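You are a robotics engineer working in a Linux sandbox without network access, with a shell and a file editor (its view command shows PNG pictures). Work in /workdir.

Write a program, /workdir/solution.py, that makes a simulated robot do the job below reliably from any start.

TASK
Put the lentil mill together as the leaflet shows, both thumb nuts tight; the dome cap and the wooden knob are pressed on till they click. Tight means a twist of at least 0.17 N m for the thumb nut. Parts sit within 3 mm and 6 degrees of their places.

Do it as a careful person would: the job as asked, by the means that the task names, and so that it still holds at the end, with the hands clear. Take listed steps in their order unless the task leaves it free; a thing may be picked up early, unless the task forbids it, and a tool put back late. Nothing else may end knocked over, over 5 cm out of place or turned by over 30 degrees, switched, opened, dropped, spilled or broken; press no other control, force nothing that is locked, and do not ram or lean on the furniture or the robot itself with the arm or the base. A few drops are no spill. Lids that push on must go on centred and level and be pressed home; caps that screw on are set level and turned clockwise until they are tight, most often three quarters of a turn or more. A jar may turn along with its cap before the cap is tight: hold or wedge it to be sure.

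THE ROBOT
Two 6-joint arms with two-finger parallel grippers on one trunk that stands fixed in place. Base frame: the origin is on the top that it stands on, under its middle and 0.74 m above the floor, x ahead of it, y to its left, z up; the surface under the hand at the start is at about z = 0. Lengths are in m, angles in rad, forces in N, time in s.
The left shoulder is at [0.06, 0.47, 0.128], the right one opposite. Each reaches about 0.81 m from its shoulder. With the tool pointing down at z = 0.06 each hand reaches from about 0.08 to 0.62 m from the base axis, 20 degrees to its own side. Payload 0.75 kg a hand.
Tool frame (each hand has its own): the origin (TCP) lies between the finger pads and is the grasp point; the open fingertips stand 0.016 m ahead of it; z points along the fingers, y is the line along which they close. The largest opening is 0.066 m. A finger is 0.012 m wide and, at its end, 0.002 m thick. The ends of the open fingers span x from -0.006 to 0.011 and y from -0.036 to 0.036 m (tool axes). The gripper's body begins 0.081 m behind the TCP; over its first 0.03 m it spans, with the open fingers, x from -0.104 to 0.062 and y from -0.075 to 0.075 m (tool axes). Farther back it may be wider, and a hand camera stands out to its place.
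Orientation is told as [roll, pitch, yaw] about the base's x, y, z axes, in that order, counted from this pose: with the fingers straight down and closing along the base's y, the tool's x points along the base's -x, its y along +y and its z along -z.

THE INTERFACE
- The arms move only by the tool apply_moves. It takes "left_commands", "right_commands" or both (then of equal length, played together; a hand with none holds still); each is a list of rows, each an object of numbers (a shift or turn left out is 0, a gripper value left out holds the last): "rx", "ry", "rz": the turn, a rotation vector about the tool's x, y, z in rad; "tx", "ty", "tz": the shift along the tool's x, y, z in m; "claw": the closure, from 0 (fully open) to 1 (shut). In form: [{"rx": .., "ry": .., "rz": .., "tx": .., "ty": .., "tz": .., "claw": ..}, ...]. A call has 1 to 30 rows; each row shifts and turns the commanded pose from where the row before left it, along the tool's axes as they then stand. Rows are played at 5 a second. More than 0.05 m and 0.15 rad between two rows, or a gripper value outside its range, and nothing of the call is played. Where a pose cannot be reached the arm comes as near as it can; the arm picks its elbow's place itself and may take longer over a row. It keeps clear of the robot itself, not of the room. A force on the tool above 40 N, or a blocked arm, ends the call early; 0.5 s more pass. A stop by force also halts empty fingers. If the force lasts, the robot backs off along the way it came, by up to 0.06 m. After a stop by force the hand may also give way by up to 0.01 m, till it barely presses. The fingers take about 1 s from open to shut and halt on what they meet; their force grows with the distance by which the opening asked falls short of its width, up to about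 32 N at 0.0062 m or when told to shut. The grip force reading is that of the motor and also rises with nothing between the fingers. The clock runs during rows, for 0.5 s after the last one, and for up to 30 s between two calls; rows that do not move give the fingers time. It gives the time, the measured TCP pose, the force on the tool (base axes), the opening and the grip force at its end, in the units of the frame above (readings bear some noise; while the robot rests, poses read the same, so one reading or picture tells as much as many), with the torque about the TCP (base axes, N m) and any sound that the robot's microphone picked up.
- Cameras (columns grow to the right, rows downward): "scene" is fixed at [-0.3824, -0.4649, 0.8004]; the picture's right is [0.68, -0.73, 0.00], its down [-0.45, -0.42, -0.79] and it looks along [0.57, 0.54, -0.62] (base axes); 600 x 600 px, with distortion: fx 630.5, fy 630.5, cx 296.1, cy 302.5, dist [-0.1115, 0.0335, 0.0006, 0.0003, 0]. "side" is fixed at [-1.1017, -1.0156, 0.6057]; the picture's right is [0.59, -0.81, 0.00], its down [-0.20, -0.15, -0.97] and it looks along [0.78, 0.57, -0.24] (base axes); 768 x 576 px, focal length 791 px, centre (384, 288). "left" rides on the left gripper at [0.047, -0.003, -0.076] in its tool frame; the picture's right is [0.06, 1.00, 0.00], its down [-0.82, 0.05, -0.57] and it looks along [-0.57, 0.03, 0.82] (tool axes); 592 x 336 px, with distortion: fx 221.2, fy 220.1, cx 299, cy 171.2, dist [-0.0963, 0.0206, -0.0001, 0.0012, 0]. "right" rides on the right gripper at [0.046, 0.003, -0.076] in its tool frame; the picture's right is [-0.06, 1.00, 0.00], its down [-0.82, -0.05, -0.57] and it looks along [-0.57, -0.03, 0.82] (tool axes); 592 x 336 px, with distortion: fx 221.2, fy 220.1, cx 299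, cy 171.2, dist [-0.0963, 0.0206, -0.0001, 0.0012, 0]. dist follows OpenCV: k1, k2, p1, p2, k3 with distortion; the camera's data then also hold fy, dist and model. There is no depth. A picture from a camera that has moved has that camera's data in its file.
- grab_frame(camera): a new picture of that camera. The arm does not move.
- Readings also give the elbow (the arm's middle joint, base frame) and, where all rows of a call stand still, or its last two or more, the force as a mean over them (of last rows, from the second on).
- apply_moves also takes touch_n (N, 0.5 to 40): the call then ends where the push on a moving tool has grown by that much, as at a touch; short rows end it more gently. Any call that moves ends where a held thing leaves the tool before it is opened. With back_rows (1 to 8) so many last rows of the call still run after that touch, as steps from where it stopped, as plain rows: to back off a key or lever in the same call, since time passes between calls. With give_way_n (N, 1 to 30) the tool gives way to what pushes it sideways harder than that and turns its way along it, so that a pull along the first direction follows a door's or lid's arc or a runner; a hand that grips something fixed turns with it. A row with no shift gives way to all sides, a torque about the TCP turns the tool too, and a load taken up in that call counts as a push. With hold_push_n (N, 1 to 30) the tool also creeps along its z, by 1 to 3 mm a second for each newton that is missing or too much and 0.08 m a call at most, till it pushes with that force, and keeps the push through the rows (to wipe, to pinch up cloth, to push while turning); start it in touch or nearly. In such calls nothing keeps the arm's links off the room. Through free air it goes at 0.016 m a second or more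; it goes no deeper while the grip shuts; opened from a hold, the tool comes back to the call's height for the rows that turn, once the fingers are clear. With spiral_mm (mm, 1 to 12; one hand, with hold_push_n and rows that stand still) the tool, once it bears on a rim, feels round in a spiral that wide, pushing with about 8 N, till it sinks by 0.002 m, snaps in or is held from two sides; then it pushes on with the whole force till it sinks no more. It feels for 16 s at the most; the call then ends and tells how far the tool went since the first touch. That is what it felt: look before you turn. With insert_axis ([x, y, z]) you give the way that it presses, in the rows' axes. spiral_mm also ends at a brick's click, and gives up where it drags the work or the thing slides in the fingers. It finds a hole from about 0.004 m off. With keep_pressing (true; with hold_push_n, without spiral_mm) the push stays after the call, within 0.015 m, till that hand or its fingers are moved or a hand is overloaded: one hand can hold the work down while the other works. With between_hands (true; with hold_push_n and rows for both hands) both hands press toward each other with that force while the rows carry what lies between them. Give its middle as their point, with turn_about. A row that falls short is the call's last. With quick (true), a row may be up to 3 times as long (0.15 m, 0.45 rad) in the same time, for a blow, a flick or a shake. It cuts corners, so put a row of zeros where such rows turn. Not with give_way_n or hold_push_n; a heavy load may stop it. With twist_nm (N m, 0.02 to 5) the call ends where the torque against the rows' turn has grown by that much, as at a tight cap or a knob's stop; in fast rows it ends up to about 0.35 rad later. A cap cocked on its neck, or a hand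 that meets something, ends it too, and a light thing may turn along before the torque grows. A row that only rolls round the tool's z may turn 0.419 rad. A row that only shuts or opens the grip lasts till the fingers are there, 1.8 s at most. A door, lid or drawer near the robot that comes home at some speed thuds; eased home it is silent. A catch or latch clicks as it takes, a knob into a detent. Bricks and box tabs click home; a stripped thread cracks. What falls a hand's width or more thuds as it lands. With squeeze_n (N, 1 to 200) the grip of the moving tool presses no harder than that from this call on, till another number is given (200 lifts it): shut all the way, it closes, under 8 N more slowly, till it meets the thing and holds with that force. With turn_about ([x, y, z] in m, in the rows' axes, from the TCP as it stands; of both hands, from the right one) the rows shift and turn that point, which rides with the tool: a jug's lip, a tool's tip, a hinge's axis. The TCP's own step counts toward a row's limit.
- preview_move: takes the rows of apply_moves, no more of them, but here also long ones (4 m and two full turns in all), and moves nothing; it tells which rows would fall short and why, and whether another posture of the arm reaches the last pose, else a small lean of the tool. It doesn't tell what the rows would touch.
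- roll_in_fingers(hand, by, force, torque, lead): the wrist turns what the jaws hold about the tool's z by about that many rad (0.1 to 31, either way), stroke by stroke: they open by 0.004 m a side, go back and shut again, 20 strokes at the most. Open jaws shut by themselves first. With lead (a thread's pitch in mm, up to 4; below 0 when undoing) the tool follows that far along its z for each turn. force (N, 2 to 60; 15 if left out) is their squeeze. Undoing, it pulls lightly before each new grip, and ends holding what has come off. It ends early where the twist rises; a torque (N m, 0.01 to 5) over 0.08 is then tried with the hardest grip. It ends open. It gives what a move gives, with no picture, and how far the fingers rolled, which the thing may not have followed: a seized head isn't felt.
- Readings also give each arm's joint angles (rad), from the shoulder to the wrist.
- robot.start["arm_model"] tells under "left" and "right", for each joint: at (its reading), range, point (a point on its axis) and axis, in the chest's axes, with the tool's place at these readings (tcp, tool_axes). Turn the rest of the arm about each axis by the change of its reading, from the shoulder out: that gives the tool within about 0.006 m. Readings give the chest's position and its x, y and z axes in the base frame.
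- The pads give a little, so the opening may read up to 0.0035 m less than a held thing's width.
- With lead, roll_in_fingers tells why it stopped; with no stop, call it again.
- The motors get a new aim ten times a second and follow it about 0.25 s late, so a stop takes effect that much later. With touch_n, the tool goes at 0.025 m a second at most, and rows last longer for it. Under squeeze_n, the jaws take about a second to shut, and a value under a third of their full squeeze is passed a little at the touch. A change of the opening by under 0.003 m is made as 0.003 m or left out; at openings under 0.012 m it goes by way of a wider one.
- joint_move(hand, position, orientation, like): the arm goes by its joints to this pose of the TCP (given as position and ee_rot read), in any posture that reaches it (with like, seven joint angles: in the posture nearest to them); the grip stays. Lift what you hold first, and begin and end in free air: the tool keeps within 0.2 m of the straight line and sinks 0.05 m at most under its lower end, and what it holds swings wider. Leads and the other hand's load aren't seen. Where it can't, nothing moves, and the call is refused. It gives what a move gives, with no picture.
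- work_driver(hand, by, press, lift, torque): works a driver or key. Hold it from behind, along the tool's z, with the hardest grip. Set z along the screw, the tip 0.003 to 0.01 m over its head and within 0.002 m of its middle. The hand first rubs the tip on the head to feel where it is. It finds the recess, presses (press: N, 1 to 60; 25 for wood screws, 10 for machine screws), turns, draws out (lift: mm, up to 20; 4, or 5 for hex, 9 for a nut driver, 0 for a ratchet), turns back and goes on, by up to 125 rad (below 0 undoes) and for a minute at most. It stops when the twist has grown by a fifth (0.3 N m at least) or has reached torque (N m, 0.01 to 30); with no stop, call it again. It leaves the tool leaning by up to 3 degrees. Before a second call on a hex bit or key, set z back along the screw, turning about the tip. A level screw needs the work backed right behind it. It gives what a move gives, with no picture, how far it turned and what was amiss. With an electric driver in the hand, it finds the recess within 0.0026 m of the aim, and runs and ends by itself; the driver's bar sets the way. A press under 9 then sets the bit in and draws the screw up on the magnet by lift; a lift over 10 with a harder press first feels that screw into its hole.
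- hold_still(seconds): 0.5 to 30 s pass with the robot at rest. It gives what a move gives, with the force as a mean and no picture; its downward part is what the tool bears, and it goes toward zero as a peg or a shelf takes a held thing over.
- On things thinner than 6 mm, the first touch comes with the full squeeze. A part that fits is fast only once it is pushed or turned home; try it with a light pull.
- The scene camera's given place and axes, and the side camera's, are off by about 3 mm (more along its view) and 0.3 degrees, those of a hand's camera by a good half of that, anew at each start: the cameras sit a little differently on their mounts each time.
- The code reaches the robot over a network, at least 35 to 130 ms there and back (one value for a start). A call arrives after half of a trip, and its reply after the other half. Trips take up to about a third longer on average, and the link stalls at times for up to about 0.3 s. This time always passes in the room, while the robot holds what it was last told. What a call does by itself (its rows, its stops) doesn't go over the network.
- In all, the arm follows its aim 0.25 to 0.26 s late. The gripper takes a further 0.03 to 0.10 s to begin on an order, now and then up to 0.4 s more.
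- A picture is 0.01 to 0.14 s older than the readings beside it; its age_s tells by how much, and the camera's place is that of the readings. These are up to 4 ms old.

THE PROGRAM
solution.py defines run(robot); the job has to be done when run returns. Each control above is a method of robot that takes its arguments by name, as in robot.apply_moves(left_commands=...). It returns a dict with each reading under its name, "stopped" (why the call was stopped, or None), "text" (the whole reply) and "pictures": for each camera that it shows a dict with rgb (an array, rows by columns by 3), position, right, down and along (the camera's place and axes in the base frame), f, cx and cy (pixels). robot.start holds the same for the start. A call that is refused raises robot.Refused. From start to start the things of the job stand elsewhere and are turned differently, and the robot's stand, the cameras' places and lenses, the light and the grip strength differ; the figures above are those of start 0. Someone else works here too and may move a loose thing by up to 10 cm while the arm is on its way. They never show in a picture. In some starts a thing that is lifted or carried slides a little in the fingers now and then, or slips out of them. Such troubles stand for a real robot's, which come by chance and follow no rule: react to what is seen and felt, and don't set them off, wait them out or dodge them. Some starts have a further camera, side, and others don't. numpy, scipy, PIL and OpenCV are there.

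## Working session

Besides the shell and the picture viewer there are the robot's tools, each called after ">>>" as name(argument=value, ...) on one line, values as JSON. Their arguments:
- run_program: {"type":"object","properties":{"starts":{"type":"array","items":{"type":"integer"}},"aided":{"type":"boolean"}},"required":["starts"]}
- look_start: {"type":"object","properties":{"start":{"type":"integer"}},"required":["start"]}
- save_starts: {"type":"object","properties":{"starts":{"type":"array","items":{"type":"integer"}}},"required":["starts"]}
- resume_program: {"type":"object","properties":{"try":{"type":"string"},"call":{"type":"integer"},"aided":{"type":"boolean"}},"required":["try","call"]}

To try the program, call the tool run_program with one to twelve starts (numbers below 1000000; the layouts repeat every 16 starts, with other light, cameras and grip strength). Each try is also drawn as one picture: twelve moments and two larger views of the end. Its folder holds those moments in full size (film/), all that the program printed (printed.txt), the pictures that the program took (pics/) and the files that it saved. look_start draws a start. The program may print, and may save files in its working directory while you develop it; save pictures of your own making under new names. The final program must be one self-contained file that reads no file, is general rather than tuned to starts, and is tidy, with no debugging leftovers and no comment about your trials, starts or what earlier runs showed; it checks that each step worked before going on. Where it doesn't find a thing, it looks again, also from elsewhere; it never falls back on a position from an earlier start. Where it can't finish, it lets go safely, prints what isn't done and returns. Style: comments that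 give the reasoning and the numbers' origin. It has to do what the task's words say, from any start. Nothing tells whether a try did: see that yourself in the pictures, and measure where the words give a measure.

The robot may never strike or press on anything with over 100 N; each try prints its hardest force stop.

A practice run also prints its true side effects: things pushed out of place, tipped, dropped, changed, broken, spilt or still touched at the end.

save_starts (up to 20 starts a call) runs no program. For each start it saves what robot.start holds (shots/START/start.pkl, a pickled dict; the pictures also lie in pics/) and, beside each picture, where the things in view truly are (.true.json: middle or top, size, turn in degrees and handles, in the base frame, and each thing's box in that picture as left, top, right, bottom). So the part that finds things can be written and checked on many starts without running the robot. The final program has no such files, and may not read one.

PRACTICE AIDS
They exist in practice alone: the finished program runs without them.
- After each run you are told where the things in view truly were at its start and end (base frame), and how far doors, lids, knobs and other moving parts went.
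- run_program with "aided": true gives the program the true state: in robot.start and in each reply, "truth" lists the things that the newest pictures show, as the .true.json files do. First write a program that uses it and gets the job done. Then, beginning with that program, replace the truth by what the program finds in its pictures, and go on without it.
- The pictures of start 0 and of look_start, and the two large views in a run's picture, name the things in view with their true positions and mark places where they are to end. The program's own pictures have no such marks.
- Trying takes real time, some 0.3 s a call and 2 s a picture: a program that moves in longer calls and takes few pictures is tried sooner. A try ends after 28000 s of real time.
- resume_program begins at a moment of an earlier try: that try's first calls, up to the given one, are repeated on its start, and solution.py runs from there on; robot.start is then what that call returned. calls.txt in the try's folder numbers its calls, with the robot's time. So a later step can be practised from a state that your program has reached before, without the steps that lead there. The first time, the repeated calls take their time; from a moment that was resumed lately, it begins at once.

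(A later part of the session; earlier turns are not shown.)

>>> run_program(starts=[81,82,83,84,85,86,87,88,89,90,91,92], aided=true)

```text
start 81: the program crashed; ended at 427 s after 209 calls; force stops 0; side effects: none; picture: runs/030_start81/film.png
truly, at the start (base frame, m): flour drawer middle [0.366, 0.301, 0.019], turned -83.0 degrees; spindle middle [0.416, -0.093, 0.059], turned -100.0 degrees; cone burr middle [0.396, -0.167, 0.01], turned 67.0 degrees; ring burr middle [0.181, -0.051, 0.01], turned -142.0 degrees; hopper middle [0.371, 0.438, 0.018], turned 14.0 degrees; spacer collar middle [0.225, 0.045, 0.005], turned -36.0 degrees; mill crank middle [0.283, -0.086, 0.013], turned 12.0 degrees; thumb nut middle [0.204, 0.242, 0.008], turned 60.0 degrees; thumb nut middle [0.195, 0.146, 0.008], turned -59.0 degrees; dome cap middle [0.143, -0.131, 0.007], turned -61.0 degrees; wooden knob middle [0.263, -0.221, 0.015], turned -156.0 degrees; spindle block middle [0.416, -0.093, 0.009], turned -100.0 degrees; mill leaflet middle [0.587, 0.139, 0.133], turned -91.0 degrees; red tape gun middle [0.364, -0.365, 0.029], turned 0.0 degrees
truly, at the end (base frame, m): flour drawer middle [0.361, 0.317, 0.019], turned -120.0 degrees; spindle middle [0.416, -0.093, 0.059], turned -100.0 degrees; cone burr middle [0.396, -0.167, 0.01], turned 67.0 degrees; ring burr middle [0.181, -0.051, 0.01], turned -142.0 degrees; hopper middle [0.371, 0.438, 0.018], turned 14.0 degrees; spacer collar middle [0.222, -0.002, 0.005], turned -66.0 degrees; mill crank middle [0.283, -0.086, 0.013], turned 12.0 degrees; thumb nut middle [0.204, 0.242, 0.008], turned 60.0 degrees; thumb nut middle [0.195, 0.146, 0.008], turned -59.0 degrees; dome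 cap middle [0.143, -0.131, 0.007], turned -61.0 degrees; wooden knob middle [0.263, -0.221, 0.015], turned -156.0 degrees; wheat box middle [0.382, -0.491, 0.02], turned -92.0 degrees; mung bean box middle [0.308, -0.491, 0.02], turned -88.0 degrees; red tape gun middle [0.364, -0.365, 0.029], turned 0.0 degrees; cress seed box middle [0.456, -0.491, 0.02], turned -94.0 degrees; red pepper tin middle [0.232, -0.491, 0.02], turned -90.0 degrees
truly, parts that move: brown carton left wall turns from 90 (shut) to 0 (open) degrees: 2 at the start, 2 to 2 on the way, 2 at the end; brown carton left bottom flap turns from 90 (shut) to 0 (open) degrees: 0 at the start, 0 to 0 on the way, 0 at the end
Traceback (most recent call last):
  File "solution.py", line 2816, in run
    job.assemble()
    ~~~~~~~~~~~~^^
  File "solution.py", line 2792, in assemble
    self.advance(part)
    ~~~~~~~~~~~~^^^^^^
  File "solution.py", line 2754, in advance
    self.slide_in(self.left)
    ~~~~~~~~~~~~~^^^^^^^^^^^
  File "solution.py", line 2309, in slide_in
    reached = self.feed(arm, place, -0.041, (0.0006, 0.0))
  File "solution.py", line 2399, in feed
    track[1:] = sideways[0], min(track[2], at[2]) - 0.0003
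                ~~~~~~~~^^^
IndexError: list index out of range

start 82: the program ran to its end; ended at 1238 s after 686 calls; force stops 1, the hardest at 40 N; side effects: none; picture: runs/030_start82/film.png
truly, at the start (base frame, m): flour drawer middle [0.192, 0.134, 0.019], turned 3.0 degrees; spindle middle [0.377, -0.127, 0.059], turned -111.0 degrees; cone burr middle [0.268, -0.084, 0.01], turned 51.0 degrees; ring burr middle [0.184, 0.007, 0.01], turned -34.0 degrees; hopper middle [0.254, 0.347, 0.018], turned 147.0 degrees; spacer collar middle [0.429, 0.126, 0.005], turned 83.0 degrees; mill crank middle [0.24, -0.241, 0.013], turned 168.0 degrees; thumb nut middle [0.428, 0.194, 0.008], turned -164.0 degrees; thumb nut middle [0.382, 0.242, 0.008], turned -101.0 degrees; dome cap middle [0.271, -0.13, 0.007], turned -1.0 degrees; wooden knob middle [0.395, -0.25, 0.015], turned 77.0 degrees; spindle block middle [0.377, -0.127, 0.009], turned -111.0 degrees; red tape gun middle [0.364, -0.365, 0.029], turned 0.0 degrees; mill leaflet middle [0.591, 0.018, 0.133], turned -98.0 degrees; mung bean box middle [0.308, -0.491, 0.02], turned -88.0 degrees; wheat box middle [0.382, -0.491, 0.02], turned -92.0 degrees
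truly, at the end (base frame, m): flour drawer middle [0.326, 0.069, 0.027], turned -90.0 degrees; spindle middle [0.345, 0.07, 0.098], turned -88.0 degrees; cone burr middle [0.345, 0.07, 0.076], turned -88.0 degrees; ring burr middle [0.345, 0.07, 0.076], turned 90.0 degrees; hopper middle [0.345, 0.069, 0.104], turned 90.0 degrees; spacer collar middle [0.345, 0.07, 0.127], turned 24.0 degrees; mill crank middle [0.346, 0.038, 0.143], turned -88.0 degrees; thumb nut middle [0.345, 0.14, 0.098], turned 112.0 degrees; thumb nut middle [0.345, 0.0, 0.098], turned 150.0 degrees; dome cap middle [0.345, 0.069, 0.151], turned 33.0 degrees; wooden knob middle [0.346, 0.004, 0.155], turned 170.0 degrees; wheat box middle [0.382, -0.491, 0.02], turned -92.0 degrees; mung bean box middle [0.308, -0.491, 0.02], turned -88.0 degrees; red tape gun middle [0.364, -0.365, 0.029], turned 0.0 degrees; cress seed box middle [0.456, -0.491, 0.02], turned -94.0 degrees; red pepper tin middle [0.232, -0.491, 0.02], turned -90.0 degrees
Mishap with the thumb nut: stopped in row 6 (left hand): the force on the tool passed its limit at 40 N (the readings are from after the stop)
The mill is put together.

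start 83: the program ran to its end; ended at 1173 s after 634 calls; force stops 0; side effects: none; picture: runs/030_start83/film.png
truly, at the start (base frame, m): flour drawer middle [0.236, 0.251, 0.019], turned -106.0 degrees; spindle middle [0.288, -0.087, 0.059], turned -88.0 degrees; cone burr middle [0.23, 0.014, 0.01], turned 3.0 degrees; ring burr middle [0.33, -0.258, 0.01], turned 80.0 degrees; hopper middle [0.412, 0.326, 0.018], turned 1.0 degrees; spacer collar middle [0.47, -0.198, 0.005], turned -4.0 degrees; mill crank middle [0.185, 0.074, 0.013], turned 95.0 degrees; thumb nut middle [0.45, 0.204, 0.008], turned 112.0 degrees; thumb nut middle [0.462, 0.132, 0.008], turned -93.0 degrees; dome cap middle [0.392, -0.076, 0.007], turned -164.0 degrees; wooden knob middle [0.239, -0.156, 0.015], turned -104.0 degrees; mung bean box middle [0.308, -0.491, 0.02], turned -88.0 degrees; red pepper tin middle [0.232, -0.491, 0.02], turned -90.0 degrees; wheat box middle [0.382, -0.491, 0.02], turned -92.0 degrees; red tape gun middle [0.364, -0.365, 0.029], turned 0.0 degrees; cress seed box middle [0.456, -0.491, 0.02], turned -94.0 degrees
truly, at the end (base frame, m): flour drawer middle [0.326, 0.07, 0.027], turned -91.0 degrees; spindle middle [0.345, 0.07, 0.098], turned -87.0 degrees; cone burr middle [0.345, 0.07, 0.076], turned -86.0 degrees; ring burr middle [0.346, 0.07, 0.076], turned 90.0 degrees; hopper middle [0.346, 0.069, 0.104], turned 90.0 degrees; spacer collar middle [0.346, 0.069, 0.127], turned -149.0 degrees; mill crank middle [0.346, 0.038, 0.143], turned -88.0 degrees; thumb nut middle [0.345, 0.14, 0.098], turned 23.0 degrees; thumb nut middle [0.345, 0.0, 0.098], turned 153.0 degrees; dome cap middle [0.345, 0.069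, 0.151], turned 1.0 degrees; wooden knob middle [0.347, 0.005, 0.155], turned 0.0 degrees; wheat box middle [0.382, -0.491, 0.02], turned -92.0 degrees; red tape gun middle [0.364, -0.365, 0.029], turned 0.0 degrees; mung bean box middle [0.308, -0.491, 0.02], turned -88.0 degrees; cress seed box middle [0.456, -0.491, 0.02], turned -94.0 degrees; red pepper tin middle [0.232, -0.491, 0.02], turned -90.0 degrees
The mill is put together.

start 84: the program ran to its end; ended at 1278 s after 669 calls; force stops 0; side effects: none; picture: runs/030_start84/film.png
truly, at the start (base frame, m): flour drawer middle [0.212, 0.166, 0.019], turned -168.0 degrees; spindle middle [0.436, -0.083, 0.059], turned -107.0 degrees; cone burr middle [0.136, 0.05, 0.01], turned -53.0 degrees; ring burr middle [0.255, -0.099, 0.01], turned -169.0 degrees; hopper middle [0.238, 0.349, 0.018], turned -34.0 degrees; spacer collar middle [0.375, -0.27, 0.005], turned -171.0 degrees; mill crank middle [0.148, -0.16, 0.013], turned 92.0 degrees; thumb nut middle [0.448, 0.194, 0.008], turned 62.0 degrees; thumb nut middle [0.242, 0.062, 0.008], turned 110.0 degrees; dome cap middle [0.449, 0.135, 0.007], turned 3.0 degrees; wooden knob middle [0.318, -0.072, 0.015], turned -24.0 degrees; spindle block middle [0.436, -0.083, 0.009], turned -107.0 degrees; mill leaflet middle [0.584, 0.121, 0.133], turned -89.0 degrees; red tape gun middle [0.364, -0.365, 0.029], turned 0.0 degrees
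truly, at the end (base frame, m): flour drawer middle [0.326, 0.069, 0.027], turned -90.0 degrees; spindle middle [0.345, 0.07, 0.098], turned -88.0 degrees; cone burr middle [0.346, 0.07, 0.076], turned -178.0 degrees; ring burr middle [0.345, 0.07, 0.076], turned -90.0 degrees; hopper middle [0.345, 0.069, 0.104], turned -90.0 degrees; spacer collar middle [0.345, 0.069, 0.127], turned -64.0 degrees; mill crank middle [0.346, 0.037, 0.143], turned -89.0 degrees; thumb nut middle [0.345, 0.0, 0.098], turned 14.0 degrees; thumb nut middle [0.345, 0.14, 0.098], turned 17.0 degrees; dome cap middle [0.346, 0.069, 0.151], turned -63.0 degrees; wooden knob middle [0.347, 0.004, 0.155], turned -15.0 degrees; wheat box middle [0.382, -0.491, 0.02], turned -92.0 degrees; red tape gun middle [0.364, -0.365, 0.029], turned 0.0 degrees; mung bean box middle [0.308, -0.491, 0.02], turned -88.0 degrees; cress seed box middle [0.456, -0.491, 0.02], turned -94.0 degrees; red pepper tin middle [0.232, -0.491, 0.02], turned -90.0 degrees
truly, parts that move: brown carton left wall turns from 90 (shut) to 0 (open) degrees: 2 at the start, 2 to 2 on the way, 2 at the end
Mishap with the dome cap: the cap does not click
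The mill is put together.

start 85: the program ran to its end; ended at 1354 s after 719 calls; force stops 0; side effects: none; picture: runs/030_start85/film.png
truly, at the start (base frame, m): flour drawer middle [0.187, 0.189, 0.019], turned -106.0 degrees; spindle middle [0.404, -0.115, 0.059], turned -63.0 degrees; cone burr middle [0.438, 0.117, 0.01], turned 85.0 degrees; ring burr middle [0.097, 0.025, 0.01], turned -84.0 degrees; hopper middle [0.338, 0.375, 0.018], turned -124.0 degrees; spacer collar middle [0.249, -0.02, 0.005], turned 177.0 degrees; mill crank middle [0.293, -0.204, 0.013], turned 92.0 degrees; thumb nut middle [0.288, 0.225, 0.008], turned 163.0 degrees; thumb nut middle [0.195, -0.012, 0.008], turned -151.0 degrees; dome cap middle [0.527, -0.212, 0.007], turned 142.0 degrees; wooden knob middle [0.357, -0.213, 0.015], turned -6.0 degrees; spindle block middle [0.404, -0.115, 0.009], turned -63.0 degrees; mill leaflet middle [0.62, 0.122, 0.133], turned -89.0 degrees; red tape gun middle [0.364, -0.365, 0.029], turned 0.0 degrees
truly, at the end (base frame, m): flour drawer middle [0.326, 0.071, 0.027], turned -90.0 degrees; spindle middle [0.345, 0.07, 0.098], turned -89.0 degrees; cone burr middle [0.345, 0.07, 0.076], turned 1.0 degrees; ring burr middle [0.345, 0.07, 0.076], turned 90.0 degrees; hopper middle [0.345, 0.069, 0.104], turned -90.0 degrees; spacer collar middle [0.345, 0.07, 0.127], turned 147.0 degrees; mill crank middle [0.345, 0.038, 0.143], turned -89.0 degrees; thumb nut middle [0.345, 0.14, 0.098], turned 73.0 degrees; thumb nut middle [0.345, 0.0, 0.098], turned -132.0 degrees; dome cap middle [0.345, 0.07, 0.151], turned 24.0 degrees; wooden knob middle [0.346, 0.005, 0.155], turned 39.0 degrees; wheat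 box middle [0.382, -0.491, 0.02], turned -92.0 degrees; red tape gun middle [0.364, -0.365, 0.029], turned 0.0 degrees; mung bean box middle [0.308, -0.491, 0.02], turned -88.0 degrees; cress seed box middle [0.456, -0.491, 0.02], turned -94.0 degrees; red pepper tin middle [0.232, -0.491, 0.02], turned -90.0 degrees
Mishap with the hopper: stopped in row 6 (left hand): the held thing left the tool
Mishap with the mill crank: stopped in row 11 (right hand): the held thing left the tool
The mill is put together.

start 86: the program ran to its end; ended at 1209 s after 646 calls; force stops 0; side effects: none; picture: runs/030_start86/film.png
truly, at the start (base frame, m): flour drawer middle [0.188, 0.213, 0.019], turned 44.0 degrees; spindle middle [0.446, -0.087, 0.059], turned -110.0 degrees; cone burr middle [0.29, -0.204, 0.01], turned 121.0 degrees; ring burr middle [0.213, -0.078, 0.01], turned -31.0 degrees; hopper middle [0.457, 0.378, 0.018], turned -100.0 degrees; spacer collar middle [0.235, -0.195, 0.005], turned 108.0 degrees; mill crank middle [0.435, -0.242, 0.013], turned -90.0 degrees; thumb nut middle [0.191, 0.327, 0.008], turned 25.0 degrees; thumb nut middle [0.205, 0.008, 0.008], turned 106.0 degrees; dome cap middle [0.215, -0.152, 0.007], turned 60.0 degrees; wooden knob middle [0.451, 0.031, 0.015], turned 7.0 degrees; spindle block middle [0.446, -0.087, 0.009], turned -110.0 degrees; red tape gun middle [0.364, -0.365, 0.029], turned 0.0 degrees; mill leaflet middle [0.616, 0.02, 0.133], turned -89.0 degrees; mung bean box middle [0.308, -0.491, 0.02], turned -88.0 degrees; wheat box middle [0.382, -0.491, 0.02], turned -92.0 degrees
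truly, at the end (base frame, m): flour drawer middle [0.326, 0.069, 0.027], turned -90.0 degrees; spindle middle [0.345, 0.07, 0.098], turned -92.0 degrees; cone burr middle [0.345, 0.07, 0.076], turned -179.0 degrees; ring burr middle [0.344, 0.07, 0.076], turned 90.0 degrees; hopper middle [0.345, 0.07, 0.104], turned -90.0 degrees; spacer collar middle [0.346, 0.069, 0.128], turned -55.0 degrees; mill crank middle [0.345, 0.037, 0.143], turned -92.0 degrees; thumb nut middle [0.345, 0.14, 0.098], turned -63.0 degrees; thumb nut middle [0.345, 0.0, 0.098], turned 50.0 degrees; dome cap middle [0.346, 0.069, 0.152], turned -106.0 degrees; wooden knob middle [0.344, 0.004, 0.154], turned -70.0 degrees; wheat box middle [0.382, -0.491, 0.02], turned -92.0 degrees; mung bean box middle [0.308, -0.491, 0.02], turned -88.0 degrees; red tape gun middle [0.364, -0.365, 0.029], turned 0.0 degrees; cress seed box middle [0.456, -0.491, 0.02], turned -94.0 degrees; red pepper tin middle [0.232, -0.491, 0.02], turned -90.0 degrees
The mill is put together.

start 87: the program ran to its end; ended at 1370 s after 736 calls; force stops 0; side effects: none; picture: runs/030_start87/film.png
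truly, at the start (base frame, m): flour drawer middle [0.208, 0.161, 0.019], turned -161.0 degrees; spindle middle [0.389, -0.097, 0.059], turned -123.0 degrees; cone burr middle [0.439, 0.088, 0.01], turned -171.0 degrees; ring burr middle [0.205, 0.034, 0.01], turned -83.0 degrees; hopper middle [0.342, 0.331, 0.018], turned -4.0 degrees; spacer collar middle [0.264, -0.253, 0.005], turned -138.0 degrees; mill crank middle [0.383, -0.239, 0.013], turned -29.0 degrees; thumb nut middle [0.324, 0.438, 0.008], turned -154.0 degrees; thumb nut middle [0.396, 0.225, 0.008], turned -39.0 degrees; dome cap middle [0.295, -0.112, 0.007], turned -172.0 degrees; wooden knob middle [0.052, -0.12, 0.015], turned -25.0 degrees; spindle block middle [0.389, -0.097, 0.009], turned -123.0 degrees; mill leaflet middle [0.604, 0.087, 0.133], turned -84.0 degrees; red tape gun middle [0.364, -0.365, 0.029], turned 0.0 degrees
truly, at the end (base frame, m): flour drawer middle [0.326, 0.069, 0.027], turned -90.0 degrees; spindle middle [0.345, 0.07, 0.098], turned -89.0 degrees; cone burr middle [0.345, 0.07, 0.076], turned 91.0 degrees; ring burr middle [0.345, 0.07, 0.076], turned 90.0 degrees; hopper middle [0.344, 0.07, 0.104], turned 90.0 degrees; spacer collar middle [0.344, 0.07, 0.127], turned 29.0 degrees; mill crank middle [0.345, 0.039, 0.143], turned -89.0 degrees; thumb nut middle [0.345, 0.0, 0.098], turned 75.0 degrees; thumb nut middle [0.345, 0.14, 0.098], turned -131.0 degrees; dome cap middle [0.344, 0.07, 0.151], turned -141.0 degrees; wooden knob middle [0.346, 0.005, 0.155], turned 58.0 degrees; wheat box middle [0.382, -0.491, 0.02], turned -92.0 degrees; mung bean box middle [0.308, -0.491, 0.02], turned -88.0 degrees; red tape gun middle [0.364, -0.365, 0.029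], turned 0.0 degrees; cress seed box middle [0.456, -0.491, 0.02], turned -94.0 degrees; red pepper tin middle [0.232, -0.491, 0.02], turned -90.0 degrees
truly, parts that move: brown carton left wall turns from 90 (shut) to 0 (open) degrees: 2 at the start, 2 to 2 on the way, 2 at the end; brown carton left bottom flap turns from 90 (shut) to 0 (open) degrees: 0 at the start, 0 to 0 on the way, 0 at the end
Mishap with the flour drawer: the cone burr is not to be found
The mill is put together.

start 88: the program ran to its end; ended at 1174 s after 688 calls; force stops 0; side effects: none; picture: runs/030_start88/film.png
truly, at the start (base frame, m): flour drawer middle [0.158, 0.227, 0.019], turned -49.0 degrees; spindle middle [0.307, -0.009, 0.059], turned -108.0 degrees; cone burr middle [0.454, 0.055, 0.01], turned -156.0 degrees; ring burr middle [0.449, 0.17, 0.01], turned 155.0 degrees; hopper middle [0.231, 0.397, 0.018], turned -133.0 degrees; spacer collar middle [0.412, -0.138, 0.005], turned -126.0 degrees; mill crank middle [0.207, -0.014, 0.013], turned -5.0 degrees; thumb nut middle [0.37, 0.372, 0.008], turned -115.0 degrees; thumb nut middle [0.478, 0.26, 0.008], turned -65.0 degrees; dome cap middle [0.206, -0.118, 0.007], turned -128.0 degrees; wooden knob middle [0.181, 0.122, 0.015], turned -169.0 degrees; mung bean box middle [0.308, -0.391, 0.02], turned -88.0 degrees; red pepper tin middle [0.232, -0.391, 0.02], turned -90.0 degrees; brown carton left bottom flap middle [0.258, -0.545, 0.011], turned to 0.0 degrees (shut 90.0, open 0.0); wheat box middle [0.382, -0.391, 0.02], turned -92.0 degrees; brown carton left wall middle [0.35, -0.545, 0.011], turned to 2.0 degrees (shut 90.0, open 0.0)
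truly, at the end (base frame, m): flour drawer middle [0.326, 0.17, 0.027], turned -90.0 degrees; spindle middle [0.345, 0.17, 0.098], turned -90.0 degrees; cone burr middle [0.345, 0.17, 0.076], turned 180.0 degrees; ring burr middle [0.345, 0.17, 0.076], turned 90.0 degrees; hopper middle [0.345, 0.169, 0.104], turned -90.0 degrees; spacer collar middle [0.345, 0.169, 0.127], turned -35.0 degrees; mill crank middle [0.346, 0.138, 0.143], turned -90.0 degrees; thumb nut middle [0.345, 0.24, 0.098], turned 156.0 degrees; thumb nut middle [0.345, 0.1, 0.098], turned -153.0 degrees; dome cap middle [0.345, 0.17, 0.151], turned -54.0 degrees; wooden knob middle [0.346, 0.105, 0.156], turned 144.0 degrees; wheat box middle [0.382, -0.391, 0.02], turned -92.0 degrees; mung bean box middle [0.308, -0.391, 0.02], turned -88.0 degrees; cress seed box middle [0.456, -0.391, 0.02], turned -94.0 degrees; brown carton left wall middle [0.35, -0.545, 0.011], turned to 2.0 degrees (shut 90.0, open 0.0); brown carton left top flap middle [0.442, -0.545, 0.011], turned to 0.0 degrees (shut 90.0, open 0.0)
truly, parts that move: brown carton left bottom flap turns from 90 (shut) to 0 (open) degrees: 0 at the start, 0 to 0 on the way, 0 at the end; brown carton left wall turns from 90 (shut) to 0 (open) degrees: 2 at the start, 2 to 2 on the way, 2 at the end; brown carton left top flap turns from 90 (shut) to 0 (open) degrees: 0 at the start, 0 to 0 on the way, 0 at the end
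The mill is put together.

start 89: the program ran to its end; ended at 1308 s after 695 calls; force stops 0; side effects: none; picture: runs/030_start89/film.png
truly, at the start (base frame, m): flour drawer middle [0.202, 0.224, 0.019], turned 104.0 degrees; spindle middle [0.404, -0.074, 0.059], turned -89.0 degrees; cone burr middle [0.23, 0.103, 0.01], turned 110.0 degrees; ring burr middle [0.304, -0.121, 0.01], turned 14.0 degrees; hopper middle [0.302, 0.425, 0.018], turned 176.0 degrees; spacer collar middle [0.401, -0.219, 0.005], turned -65.0 degrees; mill crank middle [0.403, -0.141, 0.013], turned -23.0 degrees; thumb nut middle [0.379, 0.242, 0.008], turned 34.0 degrees; thumb nut middle [0.207, 0.021, 0.008], turned 124.0 degrees; dome cap middle [0.233, -0.243, 0.007], turned 128.0 degrees; wooden knob middle [0.221, -0.062, 0.015], turned 76.0 degrees; spindle block middle [0.404, -0.074, 0.009], turned -89.0 degrees; mill leaflet middle [0.568, -0.019, 0.133], turned -92.0 degrees; red tape gun middle [0.364, -0.365, 0.029], turned 0.0 degrees
truly, at the end (base frame, m): flour drawer middle [0.326, 0.069, 0.027], turned -90.0 degrees; spindle middle [0.345, 0.069, 0.098], turned -89.0 degrees; cone burr middle [0.345, 0.069, 0.076], turned 91.0 degrees; ring burr middle [0.345, 0.07, 0.076], turned 90.0 degrees; hopper middle [0.345, 0.069, 0.104], turned -90.0 degrees; spacer collar middle [0.345, 0.069, 0.127], turned -152.0 degrees; mill crank middle [0.345, 0.037, 0.143], turned -89.0 degrees; thumb nut middle [0.345, 0.14, 0.098], turned -52.0 degrees; thumb nut middle [0.345, 0.0, 0.098], turned 54.0 degrees; dome cap middle [0.345, 0.068, 0.152], turned -21.0 degrees; wooden knob middle [0.346, 0.003, 0.154], turned 177.0 degrees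; wheat box middle [0.382, -0.491, 0.02], turned -92.0 degrees; red tape gun middle [0.364, -0.365, 0.029], turned 0.0 degrees; mung bean box middle [0.308, -0.491, 0.02], turned -88.0 degrees; cress seed box middle [0.456, -0.491, 0.02], turned -94.0 degrees; red pepper tin middle [0.232, -0.491, 0.02], turned -90.0 degrees
The mill is put together.

start 90: the program ran to its end; ended at 894 s after 539 calls; force stops 0; side effects: none; picture: runs/030_start90/film.png
truly, at the start (base frame, m): flour drawer middle [0.168, 0.179, 0.019], turned -7.0 degrees; spindle middle [0.386, -0.073, 0.059], turned -89.0 degrees; cone burr middle [0.389, -0.145, 0.01], turned -136.0 degrees; ring burr middle [0.132, -0.056, 0.01], turned 162.0 degrees; hopper middle [0.327, 0.391, 0.018], turned -39.0 degrees; spacer collar middle [0.376, 0.25, 0.005], turned -157.0 degrees; mill crank middle [0.189, -0.161, 0.013], turned 137.0 degrees; thumb nut middle [0.272, -0.114, 0.008], turned -144.0 degrees; thumb nut middle [0.261, 0.036, 0.008], turned 21.0 degrees; dome cap middle [0.219, 0.045, 0.007], turned 160.0 degrees; wooden knob middle [0.27, -0.025, 0.015], turned 165.0 degrees; spindle block middle [0.386, -0.073, 0.009], turned -89.0 degrees; mill leaflet middle [0.617, 0.153, 0.133], turned -90.0 degrees; red tape gun middle [0.364, -0.365, 0.029], turned 0.0 degrees
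truly, at the end (base frame, m): flour drawer middle [0.219, 0.181, 0.019], turned 29.0 degrees; spindle middle [0.386, -0.073, 0.059], turned -89.0 degrees; cone burr middle [0.389, -0.145, 0.01], turned -136.0 degrees; ring burr middle [0.132, -0.056, 0.01], turned 162.0 degrees; hopper middle [0.327, 0.391, 0.018], turned -39.0 degrees; spacer collar middle [0.376, 0.25, 0.005], turned -157.0 degrees; mill crank middle [0.189, -0.161, 0.013], turned 137.0 degrees; thumb nut middle [0.272, -0.114, 0.008], turned -144.0 degrees; thumb nut middle [0.247, -0.06, 0.008], turned -69.0 degrees; dome cap middle [0.205, -0.02, 0.007], turned -170.0 degrees; wooden knob middle [0.27, -0.025, 0.015], turned 165.0 degrees; wheat box middle [0.382, -0.491, 0.02], turned -92.0 degrees; mung bean box middle [0.308, -0.491, 0.02], turned -88.0 degrees; red tape gun middle [0.364, -0.365, 0.029], turned 0.0 degrees; cress seed box middle [0.456, -0.491, 0.02], turned -94.0 degrees; red pepper tin middle [0.232, -0.491, 0.02], turned -90.0 degrees
Mishap with the flour drawer: the drawer does not go in
Mishap with the flour drawer: the drawer does not go in
Mishap with the flour drawer: the drawer does not go in
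Mishap with the flour drawer: the drawer does not go in
Mishap with the flour drawer: the drawer does not go in
Mishap with the flour drawer: the drawer does not go in
Mishap with the flour drawer: the drawer does not go in
Mishap with the flour drawer: the drawer does not go in
Mishap with the flour drawer: the drawer does not go in
Mishap with the flour drawer: the drawer does not go in
Giving up: too many mishaps with the flour drawer
Not fitted: flour drawer, spindle, cone burr, ring burr, hopper, thumb nut, thumb nut, spacer collar, mill crank, dome cap, wooden knob

start 91: the program ran to its end; ended at 1483 s after 898 calls; force stops 22, the hardest at 50 N; side effects: mill crank is still touched; picture: runs/030_start91/film.png
truly, at the start (base frame, m): flour drawer middle [0.411, 0.22, 0.019], turned -30.0 degrees; spindle middle [0.349, -0.132, 0.059], turned -79.0 degrees; cone burr middle [0.199, -0.013, 0.01], turned -105.0 degrees; ring burr middle [0.167, -0.123, 0.01], turned 51.0 degrees; hopper middle [0.401, 0.39, 0.018], turned 121.0 degrees; spacer collar middle [0.251, 0.03, 0.005], turned 78.0 degrees; mill crank middle [0.276, -0.261, 0.013], turned 7.0 degrees; thumb nut middle [0.269, -0.086, 0.008], turned -122.0 degrees; thumb nut middle [0.227, 0.151, 0.008], turned 166.0 degrees; dome cap middle [0.396, -0.242, 0.007], turned 4.0 degrees; wooden knob middle [0.419, -0.173, 0.015], turned 150.0 degrees; spindle block middle [0.349, -0.132, 0.009], turned -79.0 degrees; mill leaflet middle [0.585, 0.06, 0.133], turned -92.0 degrees; red tape gun middle [0.364, -0.365, 0.029], turned 0.0 degrees
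truly, at the end (base frame, m): flour drawer middle [0.326, 0.069, 0.027], turned -90.0 degrees; spindle middle [0.345, 0.07, 0.098], turned -91.0 degrees; cone burr middle [0.345, 0.07, 0.076], turned -4.0 degrees; ring burr middle [0.346, 0.07, 0.076], turned 90.0 degrees; hopper middle [0.346, 0.069, 0.104], turned 90.0 degrees; spacer collar middle [0.346, 0.07, 0.127], turned -177.0 degrees; mill crank middle [0.366, 0.449, 0.264], turned -2.0 degrees; thumb nut middle [0.345, 0.14, 0.098], turned 78.0 degrees; thumb nut middle [0.345, 0.0, 0.098], turned 31.0 degrees; dome cap middle [0.396, -0.242, 0.007], turned 4.0 degrees; wooden knob middle [0.419, -0.173, 0.015], turned 150.0 degrees; wheat box middle [0.382, -0.491, 0.02], turned -92.0 degrees; mung bean box middle [0.308, -0.491, 0.02], turned -88.0 degrees; red tape gun middle [0.364, -0.365, 0.029], turned 0.0 degrees; cress seed box middle [0.456, -0.491, 0.02], turned -94.0 degrees; red pepper tin middle [0.232, -0.491, 0.02], turned -90.0 degrees
truly, parts that move: brown carton left wall turns from 90 (shut) to 0 (open) degrees: 2 at the start, 2 to 2 on the way, 2 at the end
 tool passed its limit at 50 N (the readings are from after the stop)
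Mishap with the mill crank: stopped in row 7 (left hand): the force on the tool passed its limit at 48 N (the readings are from after the stop)
Mishap with the mill crank: stopped in row 8 (left hand): the force on the tool passed its limit at 47 N (the readings are from after the stop)
Mishap with the mill crank: stopped in row 7 (left hand): the force on the tool passed its limit at 49 N (the readings are from after the stop)
Mishap with the mill crank: stopped in row 7 (left hand): the force on the tool passed its limit at 50 N (the readings are from after the stop)
Mishap with the mill crank: stopped in row 7 (left hand): the force on the tool passed its limit at 43 N (the readings are from after the stop)
Mishap with the mill crank: stopped in row 7 (left hand): the force on the tool passed its limit at 48 N (the readings are from after the stop)
Mishap with the mill crank: stopped in row 7 (left hand): the force on the tool passed its limit at 47 N (the readings are from after the stop)
Mishap with the mill crank: stopped in row 7 (left hand): the force on the tool passed its limit at 46 N (the readings are from after the stop)
Mishap with the mill crank: stopped in row 7 (left hand): the force on the tool passed its limit at 46 N (the readings are from after the stop)
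Mishap with the mill crank: stopped in row 6 (left hand): the force on the tool passed its limit at 47 N (the readings are from after the stop)
Mishap with the mill crank: stopped in row 7 (left hand): the force on the tool passed its limit at 45 N (the readings are from after the stop)
Mishap with the mill crank: stopped in row 7 (left hand): the force on the tool passed its limit at 46 N (the readings are from after the stop)
Mishap with the mill crank: stopped in row 8 (left hand): the force on the tool passed its limit at 47 N (the readings are from after the stop)
Mishap with the mill crank: stopped in row 7 (left hand): the force on the tool passed its limit at 50 N (the readings are from after the stop)
Mishap with the mill crank: stopped in row 7 (left hand): the force on the tool passed its limit at 46 N (the readings are from after the stop)
Giving up: too many mishaps with the mill crank
On withdrawing: stopped in row 7 (left hand): the force on the tool passed its limit at 47 N (the readings are from after the stop); the commanded pose is now the measured one
Not fitted: mill crank, dome cap, wooden knob

start 92: the program ran to its end; ended at 1574 s after 896 calls; force stops 0; side effects: none; picture: runs/030_start92/film.png
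truly, at the start (base frame, m): flour drawer middle [0.154, 0.159, 0.019], turned -102.0 degrees; spindle middle [0.367, -0.077, 0.059], turned -89.0 degrees; cone burr middle [0.462, -0.251, 0.01], turned -24.0 degrees; ring burr middle [0.352, -0.155, 0.01], turned 4.0 degrees; hopper middle [0.237, 0.38, 0.018], turned 124.0 degrees; spacer collar middle [0.45, -0.159, 0.005], turned 113.0 degrees; mill crank middle [0.262, -0.094, 0.013], turned -52.0 degrees; thumb nut middle [0.235, 0.02, 0.008], turned -88.0 degrees; thumb nut middle [0.471, 0.38, 0.008], turned 80.0 degrees; dome cap middle [0.095, 0.003, 0.007], turned -28.0 degrees; wooden knob middle [0.082, -0.143, 0.015], turned 160.0 degrees; spindle block middle [0.367, -0.077, 0.009], turned -89.0 degrees; mill leaflet middle [0.594, 0.085, 0.133], turned -94.0 degrees; red tape gun middle [0.364, -0.365, 0.029], turned 0.0 degrees
truly, at the end (base frame, m): flour drawer middle [0.326, 0.069, 0.027], turned -90.0 degrees; spindle middle [0.346, 0.069, 0.098], turned -89.0 degrees; cone burr middle [0.345, 0.07, 0.076], turned -179.0 degrees; ring burr middle [0.345, 0.07, 0.076], turned 90.0 degrees; hopper middle [0.345, 0.069, 0.104], turned 90.0 degrees; spacer collar middle [0.346, 0.069, 0.128], turned -36.0 degrees; mill crank middle [0.347, 0.037, 0.143], turned -89.0 degrees; thumb nut middle [0.345, 0.0, 0.098], turned 158.0 degrees; thumb nut middle [0.345, 0.14, 0.098], turned -8.0 degrees; dome cap middle [0.346, 0.069, 0.152], turned 44.0 degrees; wooden knob middle [0.347, 0.004, 0.155], turned 96.0 degrees; wheat box middle [0.382, -0.491, 0.02], turned -92.0 degrees; red tape gun middle [0.364, -0.365, 0.029], turned 0.0 degrees; mung bean box middle [0.308, -0.491, 0.02], turned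 -88.0 degrees; cress seed box middle [0.456, -0.491, 0.02], turned -94.0 degrees; red pepper tin middle [0.232, -0.491, 0.02], turned -90.0 degrees
Mishap with the thumb nut: the thumb nut is not where it was
Mishap with the thumb nut: stopped in row 1 (left hand): the held thing left the tool
The mill is put together.
```

```bash
cd /workdir && cut -c1-210 runs/030_start81/dev.txt | grep -v "tour \|search \|mill 0\|CHECK" | tail -50; echo; cut -c1-210 runs/030_start90/dev.txt | grep -v "tour \|search \|mill 0\|CHECK" | sed -n 1,90p
```

```text
room mill (0.6573211580615196, 926, array([344.5,  72.7,  -1.6]))
room leaflet (0.7912188824643648, 240, array([493.7, 146.7,  -1.6]))
leaflet 13 [ 0.3 -1.4  0.5 -1.1 -1.8 -0.  -4.2 -1.6 -4.3 -1.2 -1.5 -1.5 -1.5]
rig [ 1.2  0.3  0.  -3.1 -0.2 -2. ] [-0.6 -0.3  0.3  1.6  0.   2.3] [343.   70.8  -0.1] [492.3 142.7]
STEP flour drawer missing 1 81.8
found 44 ring(179,-50)0.75/1.7 hopper(370,438)0.74/1.0 spindle(414,-92)0.67/1.3 crank(250,-92)0.65/2.0 cone(394,-166)0.86/1.0 drawer(243,303)0.53/1.5 collar(223,46)0.80/3.1 nut(193,147)0.73/2.4 nut(203,244)0.73
ROUND flour drawer loose 2 330.7
  shift spacer collar left [0. 0. 7.] 0.021 0.039 0.148 [220.   0.]
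   #46 loose 0.78 156 [222.5  46.4  -0.3] 0  T[225, 45, 5] -36 0
   arrive [ 1.6 -0.5  1.6] [1.2 0.6 2.7]
   opening 19.8 21.0 32.5
   #47 held 0.65 102 [222.5  46.2   0.3] 0 [ 0.1 -0.8 -0.1 -0.1 -0.2  0. ] T[225, 45, 5] -36 0
   #48 held 0.61 104 [221.6   1.5  27.3] -29 [-0.  -0.1  0.1 -0.  -0.8  0. ] T[224, 0, 32] -65 0
   set down [ 1.2  0.6  0.1 -5.2 -1.4 -0.1]
ROUND flour drawer loose 3 354.9
  plan flour drawer 0.575 [array([-5.7,  4.5]), array([-5.7, -0.3])]
   #49 loose 0.52 318 [243.7 303.3  -0.2] 5  T[278, 305, 19] -85 0
   arrive [ 1.8 -2.   1.4] [ -8.  -10.7  -0.5]
   arrive [-0.3 -0.1  1.9] [-2.7  6.   3.7]
   arrive [-0.2  0.  -0.8] [ 2.4  4.1 -5.3]
   opening 54.9 56.2 32.5
   #50 held 0.42 287 [243.8 303.3  -0.8] 4 [ -0.4  -0.7   0.7  -0.9 -17.3  -0.3] T[278, 305, 19] -85 0
ROUND flour drawer held 4 370.3
   tight route -4.699
   SLID 0.172
   #51 held 0.43 299 [204.3  71.3  22.3] 0 [  -6.2    1.8    9.5    2.8 -305.5  -10.1] T[233, 68, 54] -90 17
   #51 aim 0.73 466 [-0.2  0.2  0.4  1.5  0.6 -0.6] 
   #52 held 0.41 296 [198.3  71.8  14.9] -1 [ 0.1  0.2 -0.   0.2  3.   0.7] T[236, 68, 37] -90 1
   #52 aim 0.57 128 [ 0.1 -0.1  0.1  0.5  0.3 -0.1] 
   settle 0 [ 0.8 -1.6  2.6]
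   settle 1 [-0.2  0.3  1.5]
   on ledge [-91.   -1.    1.3  -6.1  40.3  -2.3] [ 0.6 -0.2  1.8]
   fed [-90.5  -0.7  -0.1] [0.  0.6 1.2] [-11.6  11.6   0.4]
   fed [-90.4   1.9   1.3] [0.  2.8 1. ] [-10.5  10.2   1.1]
   fed [-90.   -1.3  -1.3] [ 0.  -0.5 -0.2] [-13.2  11.2   0.2]
   fed [-90.1  -4.2   0.1] [ 0.  -0.9 -0.3] [-9.6  8.2  0.9]
   fed [-89.9   4.7  -1.2] [ 0.   5.8 -1.5] [-8.8  6.7  0.4]
   fed [-90.1  -1.3  -2.3] [ 0.  -1.4 -2.1] [-12.6  12.1   0.3]
   fed [-90.1  -4.7  -1.5] [ 0.  -3.1 -2.3] [-9.   8.6  0.4]
   fed [-90.2  -3.9  -3.2] [ 0.   1.2 -3.1] [-9.1  4.5 -1.5]
   fed [-89.7   1.2  -2.2] [ 0.   3.  -3.3] [-9.6  8.3  0.2]
   #53 held 0.37 298 [198.9  73.4   7.9] 0 [ 1.2  0.  -0.5 -0.4  6.1 -8.5] T[238, 69, 30] -90 2
   tight route -7.466
   #54 held 0.45 297 [333.3 331.3  21. ] -30 [-1.5 -0.3  1.3 -0.9 -4.5  5.8] T[363, 312, 46] -120 1
   set down [ 1.1 -0.8  3.8 -3.3 -7.8  5.2]

room mill (0.6430590787218134, 981, array([352.8,  74.9,   1.6]))
room leaflet (0.7170606413915063, 240, array([534.2, 168. ,   1.4]))
leaflet 12 [-16.8 -16.7 -16.  -18.8 -16.9 -18.8 -19.9 -15.3 -17.7 -17.9 -19.2 -17.8]
rig [-0.8 -0.1  0.7  0.1  3.1  0.8] [ 1.  -0.6  0.2 -0.9 -0.3  2.4] [337.4  72.7   0. ] [516.4 157.4]
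STEP flour drawer missing 1 82.1
found 22 ring(127,-56)0.69/1.0 hopper(314,394)0.63/0.4 drawer(165,232)0.56/0.7 spindle(379,-70)0.55/1.1 crank(208,-182)0.51/0.5 collar(367,253)0.73/0.3 nut(268,-114)0.68/0.8 cone(382,-142)0.61/0.3 knob(264,-25)
ROUND flour drawer loose 2 159.4
  shift thumb nut left [ 0.  0. 15.] 0.024 0.042 0.426 [240. -60.]
   #24 loose 0.65 147 [252.8  37.4   1.9] 0  T[261, 36, 8] 21 0
   #25 loose 0.64 145 [252.9  37.5   2. ] 0  T[261, 36, 8] 21 0
   arrive [ 0.2 -0.5  1.1] [1.  0.3 1.7]
   opening 22.1 23.7 33.2
   #26 held 0.59 85 [253.   37.5   1.3] 0 [-0.3 -0.5  0.9 -0.2  0.1 -0.1] T[261, 36, 8] 21 0
   #27 held 0.65 86 [240.3 -58.3  28.8] -89 [-0.2 -0.1  0.2 -0.2 -1.2  0.1] T[247, -59, 35] -68 0
   set down [-1.1 -0.4 -1.5 -1.9  1.9  0.2]
ROUND flour drawer loose 3 189.2
  shift dome cap right [0. 0. 6.] 0.017 0.035 0.464 [200. -20.]
   #28 loose 0.6 105 [212.2  46.2  -0. ] 0  T[219, 45, 7] 160 0
   arrive [-0.2  0.8  0.2] [-2.1  1.2 -0.4]
   opening 15.8 17.0 32.7
   #29 held 0.36 48 [212.2  45.9  -0. ] 0 [ 0.7  0.8  0.4  0.2 -0.1  0. ] T[219, 45, 7] 160 0
   #30 held 0.54 49 [197.2 -17.7  20.1] 30 [-0.   0.3  0.2  0.2 -0.9  0. ] T[203, -19, 27] -170 1
   set down [ 1.2  0.3  0.   3.  -2.9 -1.8]
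ROUND flour drawer loose 4 217.6
  plan flour drawer 0.559 [array([ -5.7, -96.4]), array([-5.7,  0.2])]
   #31 loose 0.43 318 [164.7 231.8   0.2] -97  T[168, 179, 19] -7 0
   arrive [-0.1 -1.6  2. ] [-4.2 -2.1  1.1]
   arrive [-0.3  0.6 -0.9] [-1.2  1.1 -4.4]
   opening 54.9 56.2 33.0
   #32 held 0.4 290 [163.  230.7  -0. ] -97 [ 0.1 -0.6  0.3 -0.5 -1.7  2.1] T[167, 178, 19] -7 0
ROUND flour drawer held 5 236.0
   tight route -0.865
   #33 held 0.35 288 [176.   72.4  31.6] -1 [ 0.1  0.1 -0.3 -0.3 -4.2  0.1] T[237, 71, 47] 89 3
   #33 aim 0.61 492 [ 0.3 -1.1 -0.1  1.   1.3 -0.4] 
   #34 held 0.35 288 [191.2  71.2  15.4] 0 [ 0.1 -0.  -0.1 -0.   0.8 -0.3] T[253, 70, 31] 90 2
   #34 aim 0.59 332 [ 0.1 -1.1  0.1  1.2 -0.  -0.3] 
   settle 0 [ 2.5 -1.3  1. ]
   settle 1 [2.2 2.6 1.1]
   settle 2 [2.2 1.6 0.3]
   settle 3 [2.  0.2 0.1]
   on ledge [-93.9  -0.6   3.2  -3.5  43.1  -3. ] [-4.2  3.4  5.6]
   fed [-92.4  -0.6   0.7] [0.  0.6 1.2] [-11.3  11.1   3.7]
   fed [-92.5   1.9   0.6] [0.  2.7 1. ] [-10.3  11.7   3.6]
   fed [-92.5   1.6  -1.3] [ 0.  -0.6  0.7] [-13.6  15.    5.2]
   fed [-92.5   1.6  -0.2] [0.  0.8 0.5] [-10.5  10.7   4.1]
   fed [-93.1   0.4  -2.2] [ 0.  -3.5 -0.5] [-11.9  17.6   5.7]
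   fed [-92.9  -3.9  -2.6] [ 0.  -3.  -0.7] [-10.2   9.4  -0.5]
TROUBLE the drawer does not go in ['advance:2754', 'slide_in:2312']
ROUND flour drawer held 6 276.6
   SLID 0.133
   #35 held 0.33 292 [192.3  73.    8. ] 1 [  -1.1   -0.2    2.     0.3 -107.9   -9.1] T[252, 73, 29] 91 4
   tight route -10.039
   #36 held 0.12 291 [184.2 221.4  26. ] -61 [-0.6 -0.1  0.3 -0.2 -6.5  8.7] T[219, 177, 32] 29 22
   set down [1.3 0.3 0.5 6.9 3.  8. ]
  plan flour drawer 0.557 [array([ -5.7, -60.5]), array([-5.7,  0.2])]
   #37 loose 0.46 319 [183.1 227.4   0.6] -61  T[219, 180, 19] 28 0
   arrive [ 0.  -1.4  1.7] [-9.6 -1.8 -4.6]
   arrive [ 0.9 -0.1  1. ] [ 5.  -1.5  1.4]
   opening 55.0 56.2 32.4
   #38 held 0.4 284 [182.1 226.5   0.3] -61 [ 0.3 -0.4  0.3 -1.   0.5 -3.1] T[218, 179, 19] 29 0
ROUND flour drawer held 7 302.7
   tight route -5.238
   SLID 0.134
   #39 held 0.37 285 [194.6  68.3  34. ] 0 [  -4.5   -0.2    3.3   -0.  -252.8    0.6] T[250, 68, 63] 90 13
   #39 aim 0.46 493 [-0.2 -1.4 -0.1  1.3  1.1 -0.3] 
   #40 held 0.17 286 [191.8  69.1  19.6] 0 [ 0.8  0.1 -1.   0.3  7.6 -0.8] T[249, 68, 52] 89 26
   #40 aim 0.31 123 [ 0.6 -0.1  0.9 -0.1  1.4  0.1] 
   settle 0 [ 0.9  2.3 -1.4]
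   settle 1 [ 1.4 -0.6 -0.2]
   settle 2 [0.3 0.1 0.7]
   on ledge [-90.5  -2.2   2.9  -9.1  38.3   4.9] [ 0.9 -0.7  5.3]
   fed [-88.9  -0.4  -0.4] [0.  0.6 1.2] [-10.3   9.8   2.5]
   fed [-88.7   3.   -0.3] [0.  2.6 1. ] [-10.5  10.4   3. ]
   fed [-88.3  -1.1  -0.4] [ 0.  -1.7  0.6] [-11.5  11.2   3.7]
   fed [-88.2   1.4  -0.6] [0.  2.2 0. ] [-10.3  10.2   4. ]
   fed [-87.9  -1.9  -0.5] [ 0.  -2.  -0.6] [-11.   12.1   5.2]
   fed [-87.8  -1.7  -0.5] [ 0.  -0.3 -1.5] [-10.9  13.9   6.8]
TROUBLE the drawer does not go in ['advance:2754', 'slide_in:2312']
ROUND flour drawer held 8 342.2
   #41 held 0.12 285 [188.1  73.5   8.6] 1 [-0.2 -0.1 -0.   0.1  2.5 -7. ] T[241, 74, 47] 91 36
   tight route -6.478
   #42 held 0.13 286 [181.2 227.3  22.3] -60 [ 0.6  0.2  0.5  1.1  0.8 -2.3] T[214, 187, 61] 29 34
   set down [-0.4  4.6 -3.1 14.   3.7  7.2]
  plan flour drawer 0.557 [array([ -5.7, -60.4]), array([-5.7,  0.2])]
   #43 loose 0.48 318 [184.1 223.8   0.3] -61  T[220, 177, 19] 29 0
   arrive [-0.  -1.   2.2] [-4.5 -2.8 -4. ]
   arrive [0.6 0.7 0.9] [ 1.  -2.4  1.4]
   opening 55.0 56.2 32.9
   #44 held 0.43 285 [182.5 222.4   0.4] -60 [  0.2  -0.8   0.   -1.5  -1.4 -12.9] T[219, 176, 19] 30 0
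ROUND flour drawer held 9 367.2
```

```bash
cd /workdir && export PYTHONPATH=/workdir:$PYTHONPATH OPENBLAS_NUM_THREADS=1 && cat v1.py && for f in runs/030*/dev.txt runs/028*/dev.txt; do echo $f $(awk '/plan flour drawer/{p=1} p&&/loose|held/&&/#/{printf "%s:%s ",$2,$3} /on ledge/{exit}' $f) $(grep -m1 -o "drawer([^ ]*" $f) $(grep -m1 "^rig" $f | cut -d']' -f3); done; python3 v1.py 1 - 2 030_start81:49,50,51,52 030_start90:31,32,33,34
```

```text
from lib2 import *
def show(run,nums,k=1,crop=None,g=0.7,models=True):
    D={d['number']:d for d in loadall(f'runs/{run}/shots.pkl') if d['number'] in nums};SG=loadall(f'runs/{run}/sights.pkl');ims=[]
    for n in nums:
        s=mkshot(D[n]);items=[(MODELS[nm] if tag not in('mill','aim') else MILL,p) for num,tag,nm,p,sc in SG if num==n and p is not None and tag not in('mill','aim')] if models else []
        im=draw(s,items,k,g)
        if crop: x0,y0,x1,y1=crop;im=np.ascontiguousarray(im[y0*k:y1*k,x0*k:x1*k]);cv2.putText(im,f'{run[-2:]}#{n}',(5,20),0,0.6,(0,255,255),2)
        ims.append(im)
    return ims
if __name__=='__main__':
    # v1.py k crop cols run:n,n run:n
    k=int(sys.argv[1]);crop=None if sys.argv[2]=='-' else tuple(map(int,sys.argv[2].split(',')));ims=[]
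    for a in sys.argv[4:]:
        run,nums=a.split(':')[:2];ims+=show(run,[int(x) for x in nums.split(',')],k,crop,models=len(a.split(':'))<3)
    grid(ims,int(sys.argv[3]))
runs/030_start81/dev.txt loose:0.52 held:0.42 held:0.43 held:0.41 drawer(243,303)0.53/1.5 [343. 70.8 -0.1
runs/030_start82/dev.txt loose:0.54 loose:0.46 held:0.4 held:0.45 held:0.48 drawer(191,100)0.61/0.6 [341.4 68.5 -0.1
runs/030_start83/dev.txt loose:0.53 held:0.44 held:0.49 held:0.5 drawer(204,260)0.55/0.8 [347.9 71.5 0.
runs/030_start84/dev.txt loose:0.49 held:0.41 held:0.44 held:0.47 drawer(211,198)0.51/0.9 [350.5 68.6 0.
runs/030_start85/dev.txt loose:0.52 held:0.41 held:0.48 held:0.5 drawer(154,199)0.60/1.1 [344.5 73.4 0.1
runs/030_start86/dev.txt loose:0.52 held:0.41 held:0.47 held:0.49 drawer(212,192)0.58/0.9 [347.1 72.5 -0.1
runs/030_start87/dev.txt loose:0.55 held:0.54 held:0.48 held:0.49 drawer(199,192)0.70/0.4 [347.1 68.8 -0.
runs/030_start88/dev.txt loose:0.45 held:0.36 held:0.41 held:0.45 drawer(129,209)0.51/0.5 [342.2 176.2 -0.1
runs/030_start89/dev.txt loose:0.55 held:0.47 held:0.47 held:0.46 drawer(236,231)0.59/0.9 [346.5 69.4 0.1
runs/030_start90/dev.txt loose:0.43 held:0.4 held:0.35 held:0.35 drawer(165,232)0.56/0.7 [337.4 72.7 0.
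runs/030_start91/dev.txt loose:0.53 loose:0.53 held:0.42 held:0.5 held:0.48 drawer(396,189)0.56/0.7 [346.3 69.1 0.1
runs/030_start92/dev.txt loose:0.54 held:0.46 held:0.48 held:0.46 drawer(129,163)0.60/0.4 [351.5 68.4 0.1
runs/028_start69/dev.txt loose:0.52 held:0.44 held:0.46 held:0.45 drawer(154,198)0.55/1.1 [344.1 71.6 0.1
runs/028_start70/dev.txt loose:0.54 held:0.46 held:0.46 held:0.47 drawer(211,193)0.64/0.5 [346.4 73.6 -0.1
runs/028_start71/dev.txt loose:0.55 held:0.51 held:0.51 held:0.51 drawer(199,191)0.61/0.9 [346.8 67.4 -0.
runs/028_start72/dev.txt loose:0.51 held:0.48 held:0.47 held:0.48 drawer(128,209)0.61/0.7 [340.5 176.2 -0.
runs/028_start73/dev.txt loose:0.55 loose:0.55 held:0.46 held:0.47 held:0.46 drawer(236,230)0.60/0.8 [346.1 68.3 0.1
runs/028_start74/dev.txt loose:0.47 loose:0.5 held:0.39 loose:0.53 loose:0.51 held:0.39 held:0.38 loose:0.48 held:0.41 held:0.39 held:0.45 drawer(156,147)0.51/0.5 [337.5 72.9 -0.1
runs/028_start75/dev.txt loose:0.57 held:0.47 held:0.48 held:0.48 drawer(397,191)0.60/0.8 [347.3 70.9 0.1
runs/028_start76/dev.txt loose:0.53 held:0.44 held:0.46 held:0.45 drawer(129,163)0.61/0.9 [352.5 69.7 0.1
runs/028_start77/dev.txt loose:0.55 held:0.45 held:0.48 held:0.47 drawer(174,154)0.60/0.6 [341.6 69.8 -0.1
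runs/028_start78/dev.txt loose:0.47 held:0.4 held:0.48 held:0.48 drawer(174,271)0.56/0.8 [348.1 119.9 -0.
runs/028_start79/dev.txt loose:0.49 held:0.42 held:0.28 loose:0.55 held:0.56 held:0.46 loose:0.52 loose:0.51 held:0.36 held:0.45 held:0.45 drawer(213,191)0.64/0.9 [348.6 70.6 0.1
runs/028_start80/dev.txt loose:0.56 loose:0.54 held:0.46 held:0.47 held:0.47 drawer(251,273)0.68/0.4 [343.3 117.4 0.
```

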